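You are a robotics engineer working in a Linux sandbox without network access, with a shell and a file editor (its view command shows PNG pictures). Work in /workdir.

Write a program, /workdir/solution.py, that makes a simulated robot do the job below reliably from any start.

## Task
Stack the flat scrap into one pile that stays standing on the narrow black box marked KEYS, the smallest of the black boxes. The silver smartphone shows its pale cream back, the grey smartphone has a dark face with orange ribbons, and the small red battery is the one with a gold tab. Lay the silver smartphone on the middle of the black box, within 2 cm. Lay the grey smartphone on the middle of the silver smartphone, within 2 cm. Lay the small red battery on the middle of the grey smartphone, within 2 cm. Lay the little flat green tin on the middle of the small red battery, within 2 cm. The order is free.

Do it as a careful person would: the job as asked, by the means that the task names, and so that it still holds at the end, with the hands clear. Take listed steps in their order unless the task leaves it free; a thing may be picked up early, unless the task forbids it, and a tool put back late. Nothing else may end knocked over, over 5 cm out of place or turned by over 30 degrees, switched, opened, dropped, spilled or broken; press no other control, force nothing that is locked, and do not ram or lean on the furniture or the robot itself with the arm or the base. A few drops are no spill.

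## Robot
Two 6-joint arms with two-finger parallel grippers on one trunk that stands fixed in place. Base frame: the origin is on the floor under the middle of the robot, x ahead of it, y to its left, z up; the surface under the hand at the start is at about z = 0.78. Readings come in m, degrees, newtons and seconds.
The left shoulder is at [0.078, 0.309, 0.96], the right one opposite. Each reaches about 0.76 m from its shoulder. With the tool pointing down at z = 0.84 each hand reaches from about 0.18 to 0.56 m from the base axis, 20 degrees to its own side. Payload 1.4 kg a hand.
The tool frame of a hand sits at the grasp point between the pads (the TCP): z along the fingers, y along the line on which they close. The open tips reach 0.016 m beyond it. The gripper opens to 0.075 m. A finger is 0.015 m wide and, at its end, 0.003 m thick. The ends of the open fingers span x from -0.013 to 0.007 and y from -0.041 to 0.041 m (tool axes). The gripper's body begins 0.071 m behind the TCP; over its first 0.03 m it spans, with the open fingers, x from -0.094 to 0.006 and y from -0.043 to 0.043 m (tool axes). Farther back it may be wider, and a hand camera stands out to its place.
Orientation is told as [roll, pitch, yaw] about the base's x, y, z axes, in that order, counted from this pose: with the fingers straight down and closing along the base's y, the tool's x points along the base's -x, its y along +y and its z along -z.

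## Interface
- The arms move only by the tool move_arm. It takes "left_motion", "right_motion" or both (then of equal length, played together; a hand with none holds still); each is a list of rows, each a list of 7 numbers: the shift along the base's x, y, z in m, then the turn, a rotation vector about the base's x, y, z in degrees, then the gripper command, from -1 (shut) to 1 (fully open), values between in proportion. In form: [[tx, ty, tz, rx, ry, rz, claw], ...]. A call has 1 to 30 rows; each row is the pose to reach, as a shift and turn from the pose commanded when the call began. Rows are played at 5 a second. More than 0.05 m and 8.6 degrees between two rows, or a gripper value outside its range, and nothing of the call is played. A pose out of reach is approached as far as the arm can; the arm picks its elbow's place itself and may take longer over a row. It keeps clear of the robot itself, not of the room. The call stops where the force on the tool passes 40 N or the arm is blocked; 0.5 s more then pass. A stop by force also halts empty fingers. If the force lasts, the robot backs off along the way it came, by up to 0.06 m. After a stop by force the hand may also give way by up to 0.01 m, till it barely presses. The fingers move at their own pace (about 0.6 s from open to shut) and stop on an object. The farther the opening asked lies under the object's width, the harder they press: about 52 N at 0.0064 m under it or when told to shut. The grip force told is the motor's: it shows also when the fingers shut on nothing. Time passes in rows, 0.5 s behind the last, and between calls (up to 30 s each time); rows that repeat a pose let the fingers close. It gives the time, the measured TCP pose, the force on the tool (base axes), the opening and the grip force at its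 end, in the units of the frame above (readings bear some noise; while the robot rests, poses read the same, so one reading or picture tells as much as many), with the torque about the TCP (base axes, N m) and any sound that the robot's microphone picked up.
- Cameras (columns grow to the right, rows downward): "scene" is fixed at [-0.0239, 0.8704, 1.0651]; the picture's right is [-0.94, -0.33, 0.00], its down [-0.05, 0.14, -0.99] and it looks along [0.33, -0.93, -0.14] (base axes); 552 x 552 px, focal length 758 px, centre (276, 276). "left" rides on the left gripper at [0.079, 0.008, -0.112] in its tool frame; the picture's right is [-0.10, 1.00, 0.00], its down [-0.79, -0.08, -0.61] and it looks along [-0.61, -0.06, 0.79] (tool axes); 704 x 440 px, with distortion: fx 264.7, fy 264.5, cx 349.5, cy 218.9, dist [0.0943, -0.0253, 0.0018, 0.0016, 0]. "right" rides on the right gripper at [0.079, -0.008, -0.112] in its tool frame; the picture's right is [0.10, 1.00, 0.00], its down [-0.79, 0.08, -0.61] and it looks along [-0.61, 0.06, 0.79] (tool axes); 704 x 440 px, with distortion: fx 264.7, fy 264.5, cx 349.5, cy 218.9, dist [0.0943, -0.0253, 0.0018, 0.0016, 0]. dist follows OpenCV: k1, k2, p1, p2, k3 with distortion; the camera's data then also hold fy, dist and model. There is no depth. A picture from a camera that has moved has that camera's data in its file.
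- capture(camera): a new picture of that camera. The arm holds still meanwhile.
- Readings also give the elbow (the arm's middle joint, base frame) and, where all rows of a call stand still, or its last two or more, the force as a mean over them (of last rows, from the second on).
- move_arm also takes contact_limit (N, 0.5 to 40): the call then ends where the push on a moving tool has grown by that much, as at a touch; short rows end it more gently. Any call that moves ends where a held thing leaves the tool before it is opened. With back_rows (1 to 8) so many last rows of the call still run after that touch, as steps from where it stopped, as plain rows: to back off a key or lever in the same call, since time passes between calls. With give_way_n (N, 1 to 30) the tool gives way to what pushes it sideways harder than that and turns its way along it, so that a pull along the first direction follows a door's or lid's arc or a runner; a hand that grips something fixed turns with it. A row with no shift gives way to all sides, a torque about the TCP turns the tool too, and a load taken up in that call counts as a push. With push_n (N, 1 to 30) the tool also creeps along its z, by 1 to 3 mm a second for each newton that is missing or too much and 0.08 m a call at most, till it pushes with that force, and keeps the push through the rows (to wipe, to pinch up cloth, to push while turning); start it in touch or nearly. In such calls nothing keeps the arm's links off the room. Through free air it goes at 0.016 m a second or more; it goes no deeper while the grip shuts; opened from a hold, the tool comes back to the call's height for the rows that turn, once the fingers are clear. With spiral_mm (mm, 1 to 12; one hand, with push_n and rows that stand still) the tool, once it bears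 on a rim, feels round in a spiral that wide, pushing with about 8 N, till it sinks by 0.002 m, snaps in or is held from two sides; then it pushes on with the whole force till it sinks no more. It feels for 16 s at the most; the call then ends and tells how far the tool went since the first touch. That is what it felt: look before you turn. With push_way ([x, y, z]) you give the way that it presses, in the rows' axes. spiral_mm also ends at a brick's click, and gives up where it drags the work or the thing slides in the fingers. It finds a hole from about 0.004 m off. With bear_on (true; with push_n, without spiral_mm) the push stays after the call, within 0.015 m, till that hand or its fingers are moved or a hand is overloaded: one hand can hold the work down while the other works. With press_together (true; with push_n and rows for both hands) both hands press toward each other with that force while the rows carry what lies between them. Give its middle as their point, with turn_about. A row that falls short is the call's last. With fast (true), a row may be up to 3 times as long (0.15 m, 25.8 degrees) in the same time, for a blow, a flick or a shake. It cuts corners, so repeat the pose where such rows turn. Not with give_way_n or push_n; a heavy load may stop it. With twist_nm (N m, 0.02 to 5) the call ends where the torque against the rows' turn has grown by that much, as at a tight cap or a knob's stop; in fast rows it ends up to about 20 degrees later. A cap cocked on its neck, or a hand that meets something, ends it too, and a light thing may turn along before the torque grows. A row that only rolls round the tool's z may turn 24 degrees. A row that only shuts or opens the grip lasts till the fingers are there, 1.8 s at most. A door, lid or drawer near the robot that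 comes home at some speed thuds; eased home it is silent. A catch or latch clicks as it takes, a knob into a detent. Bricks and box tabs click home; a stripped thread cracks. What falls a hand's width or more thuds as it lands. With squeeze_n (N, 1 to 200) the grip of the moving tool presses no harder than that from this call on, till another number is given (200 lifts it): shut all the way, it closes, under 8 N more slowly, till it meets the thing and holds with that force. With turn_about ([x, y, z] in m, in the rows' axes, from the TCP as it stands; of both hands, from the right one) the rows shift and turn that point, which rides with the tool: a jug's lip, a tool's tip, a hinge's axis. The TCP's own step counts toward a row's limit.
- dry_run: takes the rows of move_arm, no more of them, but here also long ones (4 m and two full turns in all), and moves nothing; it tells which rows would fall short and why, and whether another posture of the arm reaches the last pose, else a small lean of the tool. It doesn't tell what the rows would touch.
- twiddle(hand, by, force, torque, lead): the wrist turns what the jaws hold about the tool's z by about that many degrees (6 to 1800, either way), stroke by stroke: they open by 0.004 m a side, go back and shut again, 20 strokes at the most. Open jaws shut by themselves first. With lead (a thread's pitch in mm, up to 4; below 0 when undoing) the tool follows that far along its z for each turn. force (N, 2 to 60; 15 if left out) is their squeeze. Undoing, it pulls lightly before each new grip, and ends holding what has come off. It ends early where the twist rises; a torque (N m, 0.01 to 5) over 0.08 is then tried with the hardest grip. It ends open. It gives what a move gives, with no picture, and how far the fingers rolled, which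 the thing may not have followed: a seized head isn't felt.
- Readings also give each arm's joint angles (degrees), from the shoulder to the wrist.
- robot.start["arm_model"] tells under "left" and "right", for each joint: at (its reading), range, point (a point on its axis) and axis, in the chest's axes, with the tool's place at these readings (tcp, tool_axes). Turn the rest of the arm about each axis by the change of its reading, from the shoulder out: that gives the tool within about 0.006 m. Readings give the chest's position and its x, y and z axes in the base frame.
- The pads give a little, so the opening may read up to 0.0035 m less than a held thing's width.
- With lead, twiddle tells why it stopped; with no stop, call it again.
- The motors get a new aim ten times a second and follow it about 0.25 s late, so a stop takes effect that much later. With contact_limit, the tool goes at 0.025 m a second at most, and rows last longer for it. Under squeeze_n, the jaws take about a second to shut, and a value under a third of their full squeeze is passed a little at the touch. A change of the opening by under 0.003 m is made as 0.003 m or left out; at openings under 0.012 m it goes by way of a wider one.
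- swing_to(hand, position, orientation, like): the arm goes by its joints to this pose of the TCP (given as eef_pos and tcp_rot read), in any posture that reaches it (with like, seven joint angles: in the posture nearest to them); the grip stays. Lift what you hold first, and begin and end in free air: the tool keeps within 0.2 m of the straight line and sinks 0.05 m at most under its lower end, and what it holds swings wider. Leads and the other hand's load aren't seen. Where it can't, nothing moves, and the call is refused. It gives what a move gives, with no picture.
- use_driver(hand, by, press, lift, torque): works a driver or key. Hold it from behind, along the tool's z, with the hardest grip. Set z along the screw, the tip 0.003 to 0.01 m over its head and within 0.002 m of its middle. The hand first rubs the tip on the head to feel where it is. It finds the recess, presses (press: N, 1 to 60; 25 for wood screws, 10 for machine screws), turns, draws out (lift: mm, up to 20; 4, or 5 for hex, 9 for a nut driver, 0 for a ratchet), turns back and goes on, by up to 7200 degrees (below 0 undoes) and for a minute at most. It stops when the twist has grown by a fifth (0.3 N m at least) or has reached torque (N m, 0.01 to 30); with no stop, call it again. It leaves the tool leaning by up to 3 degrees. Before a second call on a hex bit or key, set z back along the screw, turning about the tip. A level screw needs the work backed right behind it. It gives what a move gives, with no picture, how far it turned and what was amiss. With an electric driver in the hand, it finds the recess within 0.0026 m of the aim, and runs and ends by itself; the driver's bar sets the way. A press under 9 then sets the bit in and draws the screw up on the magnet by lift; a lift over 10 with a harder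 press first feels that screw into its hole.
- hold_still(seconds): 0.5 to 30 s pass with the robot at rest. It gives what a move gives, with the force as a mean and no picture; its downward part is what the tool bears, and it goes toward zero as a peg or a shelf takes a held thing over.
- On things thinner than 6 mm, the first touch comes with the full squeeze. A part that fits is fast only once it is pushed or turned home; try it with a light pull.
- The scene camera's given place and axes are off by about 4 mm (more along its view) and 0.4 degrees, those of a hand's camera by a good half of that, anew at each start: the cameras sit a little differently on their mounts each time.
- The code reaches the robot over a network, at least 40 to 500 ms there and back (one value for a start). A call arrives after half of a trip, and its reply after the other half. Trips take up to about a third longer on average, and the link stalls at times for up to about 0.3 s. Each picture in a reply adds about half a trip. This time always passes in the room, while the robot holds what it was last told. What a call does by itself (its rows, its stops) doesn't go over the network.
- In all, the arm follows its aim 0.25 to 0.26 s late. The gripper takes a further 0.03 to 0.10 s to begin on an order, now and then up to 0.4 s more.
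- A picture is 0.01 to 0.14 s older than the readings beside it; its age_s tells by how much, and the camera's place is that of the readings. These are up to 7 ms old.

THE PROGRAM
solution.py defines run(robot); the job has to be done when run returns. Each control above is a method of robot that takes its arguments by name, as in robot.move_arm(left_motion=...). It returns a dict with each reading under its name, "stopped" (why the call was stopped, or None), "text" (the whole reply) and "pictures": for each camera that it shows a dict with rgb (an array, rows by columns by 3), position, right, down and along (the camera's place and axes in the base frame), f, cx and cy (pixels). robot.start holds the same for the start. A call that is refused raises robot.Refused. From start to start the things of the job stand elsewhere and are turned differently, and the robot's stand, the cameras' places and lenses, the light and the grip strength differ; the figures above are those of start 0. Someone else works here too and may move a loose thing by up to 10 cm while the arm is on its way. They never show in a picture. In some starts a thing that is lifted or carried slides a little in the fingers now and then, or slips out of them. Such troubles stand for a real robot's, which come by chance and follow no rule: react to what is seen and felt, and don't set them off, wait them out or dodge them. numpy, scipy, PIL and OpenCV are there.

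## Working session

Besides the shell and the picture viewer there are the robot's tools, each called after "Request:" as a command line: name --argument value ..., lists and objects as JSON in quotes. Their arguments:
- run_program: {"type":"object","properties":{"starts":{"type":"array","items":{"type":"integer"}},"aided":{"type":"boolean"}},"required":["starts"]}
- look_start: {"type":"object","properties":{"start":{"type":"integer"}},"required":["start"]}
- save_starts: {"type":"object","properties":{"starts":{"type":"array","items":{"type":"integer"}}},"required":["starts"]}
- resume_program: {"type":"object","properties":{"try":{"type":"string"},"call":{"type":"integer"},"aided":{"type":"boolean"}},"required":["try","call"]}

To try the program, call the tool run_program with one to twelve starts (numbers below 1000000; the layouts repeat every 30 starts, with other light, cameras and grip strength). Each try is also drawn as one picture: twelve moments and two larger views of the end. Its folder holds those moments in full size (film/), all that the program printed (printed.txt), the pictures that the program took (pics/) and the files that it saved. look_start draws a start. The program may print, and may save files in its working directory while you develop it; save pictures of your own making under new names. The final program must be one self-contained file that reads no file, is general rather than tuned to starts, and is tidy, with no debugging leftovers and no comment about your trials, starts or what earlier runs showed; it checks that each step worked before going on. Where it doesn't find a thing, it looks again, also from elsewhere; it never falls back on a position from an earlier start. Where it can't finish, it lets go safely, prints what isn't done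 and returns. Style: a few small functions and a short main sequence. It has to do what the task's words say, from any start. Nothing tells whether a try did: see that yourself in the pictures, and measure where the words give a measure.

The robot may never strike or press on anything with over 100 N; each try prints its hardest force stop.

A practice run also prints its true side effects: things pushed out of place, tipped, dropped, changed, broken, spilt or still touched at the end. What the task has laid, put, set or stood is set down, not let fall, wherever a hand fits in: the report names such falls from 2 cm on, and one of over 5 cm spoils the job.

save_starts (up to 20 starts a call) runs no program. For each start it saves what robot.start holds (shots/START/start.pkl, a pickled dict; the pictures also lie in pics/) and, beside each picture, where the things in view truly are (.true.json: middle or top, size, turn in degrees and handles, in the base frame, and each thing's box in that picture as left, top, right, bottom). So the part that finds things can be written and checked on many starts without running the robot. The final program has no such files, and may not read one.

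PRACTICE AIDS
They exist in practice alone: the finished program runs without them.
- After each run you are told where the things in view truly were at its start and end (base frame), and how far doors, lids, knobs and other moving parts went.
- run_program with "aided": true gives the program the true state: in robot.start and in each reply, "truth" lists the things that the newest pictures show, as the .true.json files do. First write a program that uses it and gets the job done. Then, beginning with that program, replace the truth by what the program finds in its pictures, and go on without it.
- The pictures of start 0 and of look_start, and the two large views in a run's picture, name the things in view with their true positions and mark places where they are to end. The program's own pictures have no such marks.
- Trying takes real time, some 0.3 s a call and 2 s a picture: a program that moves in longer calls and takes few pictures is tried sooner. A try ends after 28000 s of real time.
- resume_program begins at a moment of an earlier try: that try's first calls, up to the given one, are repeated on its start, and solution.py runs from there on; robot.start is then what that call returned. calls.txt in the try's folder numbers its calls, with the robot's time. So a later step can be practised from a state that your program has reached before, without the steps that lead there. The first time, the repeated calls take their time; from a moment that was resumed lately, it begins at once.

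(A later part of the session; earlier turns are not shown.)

Request:
run_program --starts '[421,423,425,426,431,432,433,439,442,445,446,447]'

```text
start 421: the program ran to its end; ended at 433 s after 324 calls; force stops 0; side effects: none; picture: runs/036_start421/film.png
truly, at the start (base frame, m): old smartphone middle [0.48, 0.202, 0.784], turned -90.0 degrees; spares box middle [0.462, -0.022, 0.79], turned -178.0 degrees; old smartphone middle [0.42, -0.17, 0.783], turned -90.0 degrees; small scrap battery middle [0.587, 0.125, 0.782], turned -90.0 degrees; solder wick tin middle [0.544, -0.195, 0.783], turned -166.0 degrees; phone display middle [0.42, -0.168, 0.795], turned -93.0 degrees; USB cable plug middle [0.718, 0.228, 0.898], turned -92.0 degrees; charging socket middle [0.655, 0.045, 0.781], turned -80.0 degrees; USB cable plug middle [0.739, 0.23, 0.863], turned -100.0 degrees; USB cable middle [0.72, 0.232, 1.118]; masking tape roll middle [0.718, 0.349, 0.928], turned 0.0 degrees; card reader middle [0.701, 0.318, 0.784], turned -178.0 degrees; USB cable middle [0.739, 0.238, 1.101]; USB cable plug middle [0.76, 0.218, 0.859], turned -90.0 degrees; USB cable middle [0.762, 0.234, 1.096]; iron cord middle [0.652, -0.302, 0.786]
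truly, at the end (base frame, m): old smartphone middle [0.465, -0.022, 0.804], turned 2.0 degrees; spares box middle [0.462, -0.022, 0.79], turned -178.0 degrees; old smartphone middle [0.464, -0.024, 0.811], turned -43.0 degrees; small scrap battery middle [0.469, -0.033, 0.82], turned -163.0 degrees; solder wick tin middle [0.468, -0.036, 0.826], turned 17.0 degrees; iron cord middle [0.652, -0.302, 0.786]; soldering iron middle [0.665, -0.574, 0.811], turned 0.0 degrees
truly, parts that move: station heat knob turns from -120 (shut) to 120 (open) degrees: -120 at the start, -120 to -120 on the way, -120 at the end; station power switch turns from -10 (shut) to 10 (open) degrees: -10 at the start, -10 to -10 on the way, -10 at the end
The pile stands.

start 423: the program ran to its end; ended at 484 s after 363 calls; force stops 0; side effects: none; picture: runs/036_start423/film.png
truly, at the start (base frame, m): old smartphone middle [0.347, 0.037, 0.784], turned -90.0 degrees; spares box middle [0.26, -0.185, 0.79], turned -89.0 degrees; old smartphone middle [0.32, -0.22, 0.783], turned -90.0 degrees; small scrap battery middle [0.412, 0.007, 0.782], turned -90.0 degrees; solder wick tin middle [0.413, -0.068, 0.783], turned 0.0 degrees; phone display middle [0.32, -0.218, 0.795], turned -93.0 degrees; iron cord middle [0.552, -0.352, 0.786]; charging socket middle [0.545, 0.176, 0.781], turned -40.0 degrees; USB cable plug middle [0.618, 0.178, 0.898], turned -92.0 degrees; SIM adapter middle [0.632, -0.327, 0.781], turned 4.0 degrees; station heat knob middle [0.649, -0.336, 0.807], turned to -120.0 degrees (shut -120.0, open 120.0); plastic card middle [0.665, -0.294, 0.78], turned -178.0 degrees; USB cable plug middle [0.639, 0.18, 0.863], turned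 -100.0 degrees; station power switch middle [0.685, -0.32, 0.813], turned to -10.0 degrees (shut -10.0, open 10.0); USB cable middle [0.62, 0.182, 1.118]; flux syringe middle [0.628, 0.192, 0.789], turned -155.0 degrees
truly, at the end (base frame, m): old smartphone middle [0.26, -0.185, 0.804], turned -89.0 degrees; spares box middle [0.26, -0.187, 0.79], turned -89.0 degrees; old smartphone middle [0.26, -0.185, 0.811], turned 89.0 degrees; small scrap battery middle [0.26, -0.178, 0.82], turned -28.0 degrees; solder wick tin middle [0.259, -0.177, 0.826], turned -30.0 degrees; phone display middle [0.26, -0.188, 0.823], turned 89.0 degrees; iron cord middle [0.552, -0.352, 0.786]; soldering iron middle [0.565, -0.624, 0.811], turned 0.0 degrees; iron rest middle [0.565, -0.615, 0.8], turned -90.0 degrees; card reader middle [0.601, 0.268, 0.784], turned -178.0 degrees; station heat knob middle [0.649, -0.336, 0.807], turned to -120.0 degrees (shut -120.0, open 120.0); SIM adapter middle [0.632, -0.327, 0.781], turned 4.0 degrees; USB cable plug middle [0.618, 0.178, 0.898], turned -92.0 degrees; USB cable middle [0.62, 0.182, 1.118]; USB cable middle [0.639, 0.188, 1.101]; USB cable plug middle [0.639, 0.18, 0.863], turned -100.0 degrees
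truly, parts that move: station heat knob turns from -120 (shut) to 120 (open) degrees: -120 at the start, -120 to -120 on the way, -120 at the end; station power switch turns from -10 (shut) to 10 (open) degrees: -10 at the start, -10 to -10 on the way, -10 at the end
The pile stands.

start 425: the program ran to its end; ended at 689 s after 383 calls; force stops 0; side effects: none; picture: runs/036_start425/film.png
truly, at the start (base frame, m): old smartphone middle [0.429, 0.175, 0.784], turned -90.0 degrees; spares box middle [0.495, -0.107, 0.79], turned -35.0 degrees; old smartphone middle [0.37, -0.22, 0.783], turned -90.0 degrees; small scrap battery middle [0.472, 0.021, 0.782], turned -90.0 degrees; solder wick tin middle [0.437, -0.169, 0.783], turned 145.0 degrees; phone display middle [0.37, -0.218, 0.795], turned -93.0 degrees; iron cord middle [0.602, -0.352, 0.786]; masking tape roll middle [0.668, 0.299, 0.928], turned 0.0 degrees; card reader middle [0.651, 0.268, 0.784], turned -178.0 degrees
truly, at the end (base frame, m): old smartphone middle [0.497, -0.106, 0.804], turned -33.0 degrees; spares box middle [0.497, -0.108, 0.79], turned -34.0 degrees; old smartphone middle [0.496, -0.105, 0.811], turned -50.0 degrees; small scrap battery middle [0.5, -0.113, 0.82], turned 14.0 degrees; solder wick tin middle [0.498, -0.115, 0.826], turned -166.0 degrees; iron cord middle [0.602, -0.352, 0.786]; phone display middle [0.495, -0.103, 0.823], turned -51.0 degrees; card reader middle [0.651, 0.268, 0.784], turned -178.0 degrees
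truly, parts that move: station heat knob turns from -120 (shut) to 120 (open) degrees: -120 at the start, -120 to -120 on the way, -120 at the end; station power switch turns from -10 (shut) to 10 (open) degrees: -10 at the start, -10 to -10 on the way, -10 at the end
The pile stands.

start 426: the program ran to its end; ended at 437 s after 324 calls; force stops 0; side effects: none; picture: runs/036_start426/film.png
truly, at the start (base frame, m): old smartphone middle [0.339, 0.236, 0.784], turned -90.0 degrees; spares box middle [0.405, -0.077, 0.79], turned 7.0 degrees; old smartphone middle [0.32, -0.12, 0.783], turned -90.0 degrees; small scrap battery middle [0.321, 0.153, 0.782], turned -90.0 degrees; solder wick tin middle [0.479, -0.106, 0.783], turned 10.0 degrees; phone display middle [0.32, -0.118, 0.795], turned -93.0 degrees; USB cable plug middle [0.618, 0.278, 0.898], turned -92.0 degrees; USB cable plug middle [0.639, 0.28, 0.863], turned -100.0 degrees; USB cable middle [0.62, 0.282, 1.118]; iron cord middle [0.552, -0.252, 0.786]; USB cable plug middle [0.66, 0.268, 0.859], turned -90.0 degrees; USB cable middle [0.639, 0.288, 1.101]; masking tape roll middle [0.618, 0.399, 0.928], turned 0.0 degrees; USB cable middle [0.662, 0.284, 1.096]; card reader middle [0.601, 0.368, 0.784], turned -178.0 degrees; USB cable plug middle [0.681, 0.324, 0.848], turned -92.0 degrees
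truly, at the end (base frame, m): old smartphone middle [0.408, -0.077, 0.804], turned -67.0 degrees; spares box middle [0.405, -0.077, 0.79], turned 7.0 degrees; old smartphone middle [0.407, -0.077, 0.811], turned -173.0 degrees; small scrap battery middle [0.4, -0.075, 0.82], turned -111.0 degrees; solder wick tin middle [0.398, -0.078, 0.826], turned -2.0 degrees; soldering iron middle [0.565, -0.524, 0.811], turned 0.0 degrees; iron rest middle [0.565, -0.515, 0.8], turned -90.0 degrees; iron cord middle [0.552, -0.252, 0.786]; card reader middle [0.601, 0.368, 0.784], turned -178.0 degrees; speaker board middle [0.525, -0.65, 0.781], turned -90.0 degrees; phone display middle [0.41, -0.078, 0.823], turned -175.0 degrees; USB cable middle [0.639, 0.288, 1.101]; USB cable plug middle [0.639, 0.28, 0.863], turned -100.0 degrees; flux syringe middle [0.628, 0.292, 0.789], turned -155.0 degrees; USB cable middle [0.662, 0.284, 1.096]; USB cable plug middle [0.66, 0.268, 0.859], turned -90.0 degrees
truly, parts that move: station heat knob turns from -120 (shut) to 120 (open) degrees: -120 at the start, -120 to -120 on the way, -120 at the end; station power switch turns from -10 (shut) to 10 (open) degrees: -10 at the start, -10 to -10 on the way, -10 at the end
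The pile stands.

start 431: the program ran to its end; ended at 455 s after 326 calls; force stops 0; side effects: none; picture: runs/036_start431/film.png
truly, at the start (base frame, m): old smartphone middle [0.426, 0.225, 0.784], turned -90.0 degrees; spares box middle [0.331, -0.028, 0.79], turned -52.0 degrees; old smartphone middle [0.37, -0.12, 0.783], turned -90.0 degrees; small scrap battery middle [0.506, 0.066, 0.782], turned -90.0 degrees; solder wick tin middle [0.467, -0.023, 0.783], turned -89.0 degrees; phone display middle [0.37, -0.118, 0.795], turned -93.0 degrees; charging socket middle [0.595, 0.276, 0.781], turned -40.0 degrees; USB cable plug middle [0.668, 0.278, 0.898], turned -92.0 degrees; USB cable plug middle [0.689, 0.281, 0.863], turned -100.0 degrees; USB cable middle [0.67, 0.282, 1.118]; masking tape roll middle [0.668, 0.399, 0.928], turned 0.0 degrees; flux syringe middle [0.678, 0.292, 0.789], turned -155.0 degrees; USB cable middle [0.689, 0.288, 1.101]; USB cable plug middle [0.71, 0.268, 0.859], turned -90.0 degrees; card reader middle [0.651, 0.368, 0.784], turned -178.0 degrees; iron cord middle [0.602, -0.252, 0.786]
truly, at the end (base frame, m): old smartphone middle [0.332, -0.028, 0.804], turned -8.0 degrees; spares box middle [0.331, -0.028, 0.79], turned -53.0 degrees; old smartphone middle [0.331, -0.027, 0.811], turned -54.0 degrees; small scrap battery middle [0.334, -0.037, 0.82], turned -174.0 degrees; solder wick tin middle [0.335, -0.036, 0.826], turned 5.0 degrees; soldering iron middle [0.615, -0.524, 0.811], turned 0.0 degrees; iron rest middle [0.615, -0.515, 0.8], turned -90.0 degrees; iron cord middle [0.602, -0.252, 0.786]; USB cable plug middle [0.668, 0.278, 0.898], turned -92.0 degrees; card reader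 middle [0.651, 0.368, 0.784], turned -178.0 degrees; speaker board middle [0.575, -0.65, 0.781], turned -90.0 degrees; phone display middle [0.33, -0.026, 0.823], turned -56.0 degrees; USB cable middle [0.689, 0.288, 1.101]; USB cable plug middle [0.689, 0.281, 0.863], turned -100.0 degrees
truly, parts that move: station heat knob turns from -120 (shut) to 120 (open) degrees: -120 at the start, -120 to -120 on the way, -120 at the end; station power switch turns from -10 (shut) to 10 (open) degrees: -10 at the start, -10 to -10 on the way, -10 at the end
The pile stands.

start 432: the program ran to its end; ended at 413 s after 327 calls; force stops 0; side effects: none; picture: runs/036_start432/film.png
truly, at the start (base frame, m): old smartphone middle [0.413, 0.11, 0.784], turned -90.0 degrees; spares box middle [0.449, -0.151, 0.79], turned -162.0 degrees; old smartphone middle [0.37, -0.22, 0.783], turned -90.0 degrees; small scrap battery middle [0.53, -0.02, 0.782], turned -90.0 degrees; solder wick tin middle [0.536, -0.205, 0.783], turned 155.0 degrees; phone display middle [0.37, -0.218, 0.795], turned -93.0 degrees; iron cord middle [0.602, -0.352, 0.786]; card reader middle [0.651, 0.268, 0.784], turned -178.0 degrees; charging socket middle [0.605, -0.005, 0.781], turned -80.0 degrees; SIM adapter middle [0.682, -0.327, 0.781], turned 4.0 degrees; station heat knob middle [0.699, -0.336, 0.807], turned to -120.0 degrees (shut -120.0, open 120.0); USB cable plug middle [0.668, 0.178, 0.898], turned -92.0 degrees
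truly, at the end (base frame, m): old smartphone middle [0.45, -0.152, 0.804], turned -164.0 degrees; spares box middle [0.449, -0.151, 0.79], turned -162.0 degrees; old smartphone middle [0.448, -0.153, 0.811], turned 15.0 degrees; small scrap battery middle [0.456, -0.154, 0.82], turned -104.0 degrees; solder wick tin middle [0.455, -0.156, 0.826], turned 76.0 degrees; phone display middle [0.446, -0.153, 0.823], turned 14.0 degrees; iron cord middle [0.602, -0.352, 0.786]; soldering iron middle [0.615, -0.624, 0.811], turned 0.0 degrees; card reader middle [0.651, 0.268, 0.784], turned -178.0 degrees
truly, parts that move: station heat knob turns from -120 (shut) to 120 (open) degrees: -120 at the start, -120 to -120 on the way, -120 at the end; station power switch turns from -10 (shut) to 10 (open) degrees: -10 at the start, -10 to -10 on the way, -10 at the end
The pile stands.

start 433: the program ran to its end; ended at 460 s after 320 calls; force stops 0; side effects: none; picture: runs/036_start433/film.png
truly, at the start (base frame, m): old smartphone middle [0.572, 0.171, 0.784], turned -90.0 degrees; spares box middle [0.398, 0.012, 0.79], turned 170.0 degrees; old smartphone middle [0.42, -0.12, 0.783], turned -90.0 degrees; small scrap battery middle [0.433, 0.078, 0.782], turned -90.0 degrees; solder wick tin middle [0.552, 0.034, 0.783], turned -70.0 degrees; phone display middle [0.42, -0.118, 0.795], turned -93.0 degrees; charging socket middle [0.655, 0.095, 0.781], turned -80.0 degrees; USB cable plug middle [0.718, 0.278, 0.898], turned -92.0 degrees; iron cord middle [0.652, -0.252, 0.786]; USB cable middle [0.72, 0.282, 1.118]; USB cable middle [0.739, 0.288, 1.101]; USB cable plug middle [0.739, 0.28, 0.863], turned -100.0 degrees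; masking tape roll middle [0.718, 0.399, 0.928], turned 0.0 degrees; flux syringe middle [0.728, 0.292, 0.789], turned -155.0 degrees; card reader middle [0.701, 0.368, 0.784], turned -178.0 degrees; USB cable middle [0.762, 0.284, 1.096]
truly, at the end (base frame, m): old smartphone middle [0.401, 0.009, 0.804], turned 169.0 degrees; spares box middle [0.398, 0.012, 0.79], turned 171.0 degrees; old smartphone middle [0.401, 0.01, 0.811], turned 167.0 degrees; small scrap battery middle [0.395, 0.01, 0.82], turned -116.0 degrees; solder wick tin middle [0.394, 0.01, 0.826], turned -28.0 degrees; soldering iron middle [0.665, -0.524, 0.811], turned 0.0 degrees; iron rest middle [0.665, -0.515, 0.8], turned -90.0 degrees
truly, parts that move: station heat knob turns from -120 (shut) to 120 (open) degrees: -120 at the start, -120 to -120 on the way, -120 at the end; station power switch turns from -10 (shut) to 10 (open) degrees: -10 at the start, -10 to -10 on the way, -10 at the end
The pile stands.

start 439: the program ran to its end; ended at 430 s after 299 calls; force stops 0; side effects: none; picture: runs/036_start439/film.png
truly, at the start (base frame, m): old smartphone middle [0.387, 0.186, 0.784], turned -90.0 degrees; spares box middle [0.321, 0.021, 0.79], turned 21.0 degrees; old smartphone middle [0.32, -0.12, 0.783], turned -90.0 degrees; small scrap battery middle [0.438, 0.195, 0.782], turned -90.0 degrees; solder wick tin middle [0.429, -0.107, 0.783], turned 87.0 degrees; phone display middle [0.32, -0.118, 0.795], turned -93.0 degrees; charging socket middle [0.545, 0.276, 0.781], turned -40.0 degrees; USB cable plug middle [0.618, 0.278, 0.898], turned -92.0 degrees; iron cord middle [0.552, -0.252, 0.786]; USB cable plug middle [0.639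, 0.28, 0.863], turned -100.0 degrees; USB cable middle [0.62, 0.282, 1.118]; masking tape roll middle [0.618, 0.399, 0.928], turned 0.0 degrees; flux syringe middle [0.628, 0.292, 0.789], turned -155.0 degrees; USB cable middle [0.639, 0.288, 1.101]; USB cable plug middle [0.66, 0.268, 0.859], turned -90.0 degrees; card reader middle [0.601, 0.368, 0.784], turned -178.0 degrees
truly, at the end (base frame, m): old smartphone middle [0.321, 0.02, 0.804], turned 21.0 degrees; spares box middle [0.32, 0.021, 0.79], turned 21.0 degrees; old smartphone middle [0.32, 0.02, 0.811], turned -160.0 degrees; small scrap battery middle [0.312, 0.018, 0.82], turned -98.0 degrees; solder wick tin middle [0.313, 0.021, 0.826], turned 82.0 degrees; masking tape roll middle [0.618, 0.399, 0.928], turned 0.0 degrees; soldering iron middle [0.565, -0.524, 0.811], turned 0.0 degrees; earphone bud middle [0.596, 0.272, 1.078], turned -91.0 degrees; iron rest middle [0.565, -0.515, 0.8], turned -90.0 degrees; iron cord middle [0.552, -0.252, 0.786]; USB cable plug middle [0.618, 0.278, 0.898], turned -92.0 degrees; card reader middle [0.601, 0.368, 0.784], turned -178.0 degrees; USB cable middle [0.62, 0.282, 1.118]; USB cable middle [0.639, 0.288, 1.101]; earphone end middle [0.607, 0.276, 1.161], turned 74.0 degrees; speaker board middle [0.525, -0.65, 0.781], turned -90.0 degrees
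truly, parts that move: station heat knob turns from -120 (shut) to 120 (open) degrees: -120 at the start, -120 to -120 on the way, -120 at the end; station power switch turns from -10 (shut) to 10 (open) degrees: -10 at the start, -10 to -10 on the way, -10 at the end
The pile stands.

start 442: the program ran to its end; ended at 535 s after 325 calls; force stops 0; side effects: none; picture: runs/036_start442/film.png
truly, at the start (base frame, m): old smartphone middle [0.483, 0.174, 0.784], turned -90.0 degrees; spares box middle [0.353, -0.055, 0.79], turned 61.0 degrees; old smartphone middle [0.37, -0.17, 0.783], turned -90.0 degrees; small scrap battery middle [0.351, 0.039, 0.782], turned -90.0 degrees; solder wick tin middle [0.466, -0.061, 0.783], turned -82.0 degrees; phone display middle [0.37, -0.168, 0.795], turned -93.0 degrees; masking tape roll middle [0.668, 0.349, 0.928], turned 0.0 degrees; iron cord middle [0.602, -0.302, 0.786]; card reader middle [0.651, 0.318, 0.784], turned -178.0 degrees; charging socket middle [0.605, 0.045, 0.781], turned -80.0 degrees
truly, at the end (base frame, m): old smartphone middle [0.357, -0.055, 0.804], turned -118.0 degrees; spares box middle [0.354, -0.055, 0.79], turned 61.0 degrees; old smartphone middle [0.357, -0.056, 0.811], turned -121.0 degrees; small scrap battery middle [0.349, -0.061, 0.82], turned 121.0 degrees; solder wick tin middle [0.348, -0.061, 0.826], turned -60.0 degrees; iron cord middle [0.602, -0.302, 0.786]; soldering iron middle [0.615, -0.574, 0.811], turned 0.0 degrees; iron rest middle [0.615, -0.565, 0.8], turned -90.0 degrees; phone display middle [0.359, -0.052, 0.823], turned -122.0 degrees; card reader middle [0.651, 0.318, 0.784], turned -178.0 degrees
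truly, parts that move: station heat knob turns from -120 (shut) to 120 (open) degrees: -120 at the start, -120 to -120 on the way, -120 at the end; station power switch turns from -10 (shut) to 10 (open) degrees: -10 at the start, -10 to -10 on the way, -10 at the end
The pile stands.

start 445: the program ran to its end; ended at 537 s after 334 calls; force stops 0; side effects: none; picture: runs/036_start445/film.png
truly, at the start (base frame, m): old smartphone middle [0.392, 0.151, 0.784], turned -90.0 degrees; spares box middle [0.412, -0.026, 0.79], turned 122.0 degrees; old smartphone middle [0.37, -0.12, 0.783], turned -90.0 degrees; small scrap battery middle [0.517, 0.193, 0.782], turned -90.0 degrees; solder wick tin middle [0.515, 0.016, 0.783], turned -21.0 degrees; phone display middle [0.37, -0.118, 0.795], turned -93.0 degrees; iron cord middle [0.602, -0.252, 0.786]; charging socket middle [0.605, 0.095, 0.781], turned -80.0 degrees; USB cable plug middle [0.668, 0.278, 0.898], turned -92.0 degrees; USB cable middle [0.67, 0.282, 1.118]; SIM adapter middle [0.682, -0.227, 0.781], turned 4.0 degrees; USB cable middle [0.689, 0.288, 1.101]; USB cable plug middle [0.689, 0.28, 0.863], turned -100.0 degrees; station heat knob middle [0.699, -0.236, 0.807], turned to -120.0 degrees (shut -120.0, open 120.0)
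truly, at the end (base frame, m): old smartphone middle [0.413, -0.026, 0.804], turned -58.0 degrees; spares box middle [0.413, -0.026, 0.79], turned 122.0 degrees; old smartphone middle [0.411, -0.028, 0.811], turned -61.0 degrees; small scrap battery middle [0.415, -0.034, 0.82], turned -163.0 degrees; solder wick tin middle [0.415, -0.033, 0.826], turned 18.0 degrees; soldering iron middle [0.615, -0.524, 0.811], turned 0.0 degrees; iron rest middle [0.615, -0.515, 0.8], turned -90.0 degrees; iron cord middle [0.602, -0.252, 0.786]; speaker board middle [0.575, -0.65, 0.781], turned -90.0 degrees
truly, parts that move: station heat knob turns from -120 (shut) to 120 (open) degrees: -120 at the start, -120 to -120 on the way, -120 at the end; station power switch turns from -10 (shut) to 10 (open) degrees: -10 at the start, -10 to -10 on the way, -10 at the end
The pile stands.

start 446: the program ran to its end; ended at 597 s after 372 calls; force stops 0; side effects: none; picture: runs/036_start446/film.png
truly, at the start (base frame, m): old smartphone middle [0.407, 0.117, 0.784], turned -90.0 degrees; spares box middle [0.313, -0.062, 0.79], turned -86.0 degrees; old smartphone middle [0.37, -0.12, 0.783], turned -90.0 degrees; small scrap battery middle [0.482, 0.169, 0.782], turned -90.0 degrees; solder wick tin middle [0.503, -0.148, 0.783], turned -131.0 degrees; phone display middle [0.37, -0.118, 0.795], turned -93.0 degrees; iron cord middle [0.602, -0.252, 0.786]; charging socket middle [0.605, 0.095, 0.781], turned -80.0 degrees; USB cable plug middle [0.668, 0.278, 0.898], turned -92.0 degrees; USB cable middle [0.67, 0.282, 1.118]; USB cable plug middle [0.689, 0.28, 0.863], turned -100.0 degrees; USB cable middle [0.689, 0.288, 1.101];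 flux syringe middle [0.678, 0.292, 0.789], turned -155.0 degrees; USB cable plug middle [0.71, 0.268, 0.859], turned -90.0 degrees; USB cable middle [0.712, 0.284, 1.096]
truly, at the end (base frame, m): old smartphone middle [0.315, -0.061, 0.804], turned -116.0 degrees; spares box middle [0.314, -0.062, 0.79], turned -86.0 degrees; old smartphone middle [0.314, -0.068, 0.811], turned -88.0 degrees; small scrap battery middle [0.314, -0.072, 0.82], turned 153.0 degrees; solder wick tin middle [0.313, -0.07, 0.826], turned -27.0 degrees; phone display middle [0.314, -0.061, 0.823], turned -88.0 degrees; iron rest middle [0.615, -0.515, 0.8], turned -90.0 degrees; iron cord middle [0.602, -0.252, 0.786]; card reader middle [0.651, 0.368, 0.784], turned -178.0 degrees; speaker board middle [0.575, -0.65, 0.781], turned -90.0 degrees
truly, parts that move: station power switch turns from -10 (shut) to 10 (open) degrees: -10 at the start, -10 to -10 on the way, -10 at the end; station heat knob turns from -120 (shut) to 120 (open) degrees: -120 at the start, -120 to -120 on the way, -120 at the end
Setback: the right hand has lost its hold.
The pile stands.

start 447: the program ran to its end; ended at 490 s after 380 calls; force stops 0; side effects: none; picture: runs/036_start447/film.png
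truly, at the start (base frame, m): old smartphone middle [0.493, 0.093, 0.784], turned -90.0 degrees; spares box middle [0.312, -0.157, 0.79], turned 81.0 degrees; old smartphone middle [0.37, -0.17, 0.783], turned -90.0 degrees; small scrap battery middle [0.435, -0.007, 0.782], turned -90.0 degrees; solder wick tin middle [0.413, -0.06, 0.783], turned 4.0 degrees; phone display middle [0.37, -0.168, 0.795], turned -93.0 degrees; iron cord middle [0.602, -0.302, 0.786]; masking tape roll middle [0.668, 0.349, 0.928], turned 0.0 degrees; SIM adapter middle [0.682, -0.277, 0.781], turned 4.0 degrees; station heat knob middle [0.699, -0.286, 0.807], turned to -120.0 degrees (shut -120.0, open 120.0); card reader middle [0.651, 0.318, 0.784], turned -178.0 degrees; plastic card middle [0.715, -0.244, 0.78], turned -178.0 degrees; station power switch middle [0.735, -0.27, 0.813], turned to -10.0 degrees (shut -10.0, open 10.0); sticker film middle [0.728, -0.197, 0.781], turned -166.0 degrees; USB cable plug middle [0.668, 0.228, 0.898], turned -92.0 degrees
truly, at the end (base frame, m): old smartphone middle [0.312, -0.156, 0.804], turned -99.0 degrees; spares box middle [0.312, -0.158, 0.79], turned 81.0 degrees; old smartphone middle [0.31, -0.159, 0.811], turned 80.0 degrees; small scrap battery middle [0.315, -0.152, 0.82], turned -39.0 degrees; solder wick tin middle [0.314, -0.151, 0.826], turned -38.0 degrees; phone display middle [0.308, -0.162, 0.823], turned 79.0 degrees; iron cord middle [0.602, -0.302, 0.786]; soldering iron middle [0.615, -0.574, 0.811], turned 0.0 degrees; iron rest middle [0.615, -0.565, 0.8], turned -90.0 degrees; card reader middle [0.651, 0.318, 0.784], turned -178.0 degrees
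truly, parts that move: station heat knob turns from -120 (shut) to 120 (open) degrees: -120 at the start, -120 to -120 on the way, -120 at the end; station power switch turns from -10 (shut) to 10 (open) degrees: -10 at the start, -10 to -10 on the way, -10 at the end
The pile stands.
```

View /workdir/runs/036_start446/film.png

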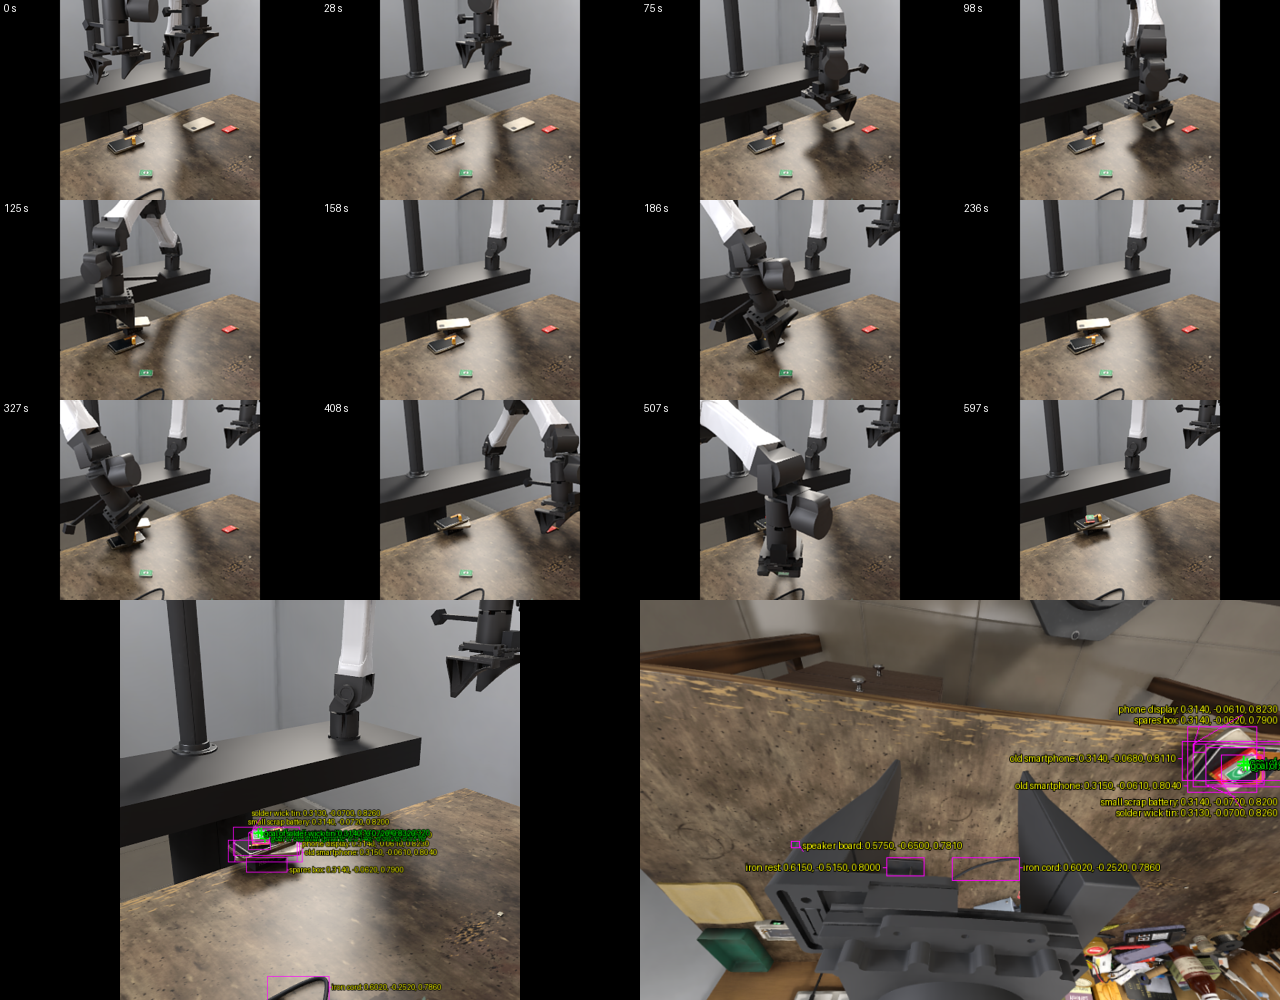

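```bash
cd /workdir && ls runs/036_start446 && cat runs/036_start446/printed.txt && grep -n -i -E "stop|left the|thud|sound|slip" runs/036_start446/calls.txt | head -20; cat meas.py | head -40
```

```text
calls.txt
film
film.png
pics
printed.txt
solution.py
Setback: the right hand has lost its hold.
The pile stands.
"""meas.py: paste 'truly, at the end' lines on stdin -> offsets in mm"""
import re,sys,numpy as np
for l in sys.stdin:
    T=[(n.strip(),np.array(eval(p))) for n,p in re.findall(r'([\w ]+) middle (\[[^\]]*\])',l.split('):',1)[-1])]
    g=lambda n:[p for k,p in T if k==n]
    P=[g('spares box')[0],*sorted(g('old smartphone'),key=lambda p:p[2]),g('small scrap battery')[0],g('solder wick tin')[0]]
    print([round(float(np.linalg.norm((a-b)[:2]))*1e3) for a,b in zip(P[1:],P)],[p[2] for p in P])
```

```bash
cd /workdir && awk 'NR>=95 && NR<=150' runs/036_start446/calls.txt | cut -c1-200; ls runs/036_start446/pics | head -80
```

```text
95 165.2 s move_arm
96 166.4 s hold_still
97 166.7 s capture
98 169.4 s move_arm
99 170.6 s move_arm
100 171.7 s move_arm
101 172.8 s move_arm
102 173.1 s capture
103 175.2 s move_arm
104 176.3 s move_arm
105 176.6 s capture
106 178.4 s move_arm
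107 179.5 s move_arm
108 180.6 s move_arm
109 181.7 s move_arm
110 182.8 s move_arm
111 184.0 s move_arm
112 185.1 s move_arm
113 186.3 s move_arm
114 187.4 s move_arm
115 189.7 s move_arm
116 189.9 s capture
117 191.6 s move_arm
118 192.7 s move_arm
119 193.8 s move_arm
120 194.9 s move_arm
121 196.0 s move_arm
122 197.3 s hold_still
123 197.5 s capture
124 200.1 s move_arm
125 201.3 s hold_still
126 202.4 s move_arm
127 203.6 s move_arm
128 204.7 s move_arm
129 205.8 s move_arm
130 206.9 s move_arm
131 209.0 s move_arm
132 210.2 s move_arm
133 211.3 s move_arm
134 212.4 s move_arm
135 214.2 s move_arm
136 215.3 s hold_still
137 221.3 s move_arm
138 222.6 s hold_still
139 222.8 s capture
140 226.2 s move_arm
141 227.5 s hold_still
142 227.8 s capture
143 231.5 s move_arm
144 232.7 s hold_still
145 232.9 s capture
146 236.4 s move_arm
147 237.6 s hold_still
148 242.5 s move_arm
149 243.7 s hold_still
150 243.9 s capture
000_left.json
000_left.png
000_right.json
000_right.png
000_scene.json
000_scene.png
006_right.json
006_right.png
010_right.json
010_right.png
014_right.json
014_right.png
020_left.json
020_left.png
024_left.json
024_left.png
027_left.json
027_left.png
034_left.json
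034_left.png
040_left.json
040_left.png
044_left.json
044_left.png
056_left.json
056_left.png
065_left.json
065_left.png
070_left.json
070_left.png
076_left.json
076_left.png
081_left.json
081_left.png
109_left.json
109_left.png
118_right.json
118_right.png
123_right.json
123_right.png
127_right.json
127_right.png
139_right.json
139_right.png
147_right.json
147_right.png
165_right.json
165_right.png
168_right.json
168_right.png
171_right.json
171_right.png
177_left.json
177_left.png
180_left.json
180_left.png
184_left.json
184_left.png
190_right.json
190_right.png
195_right.json
195_right.png
198_right.json
198_right.png
209_right.json
209_right.png
217_right.json
217_right.png
221_right.json
221_right.png
227_right.json
227_right.png
231_right.json
231_right.png
252_right.json
252_right.png
260_left.json
260_left.png
264_left.json
264_left.png
```

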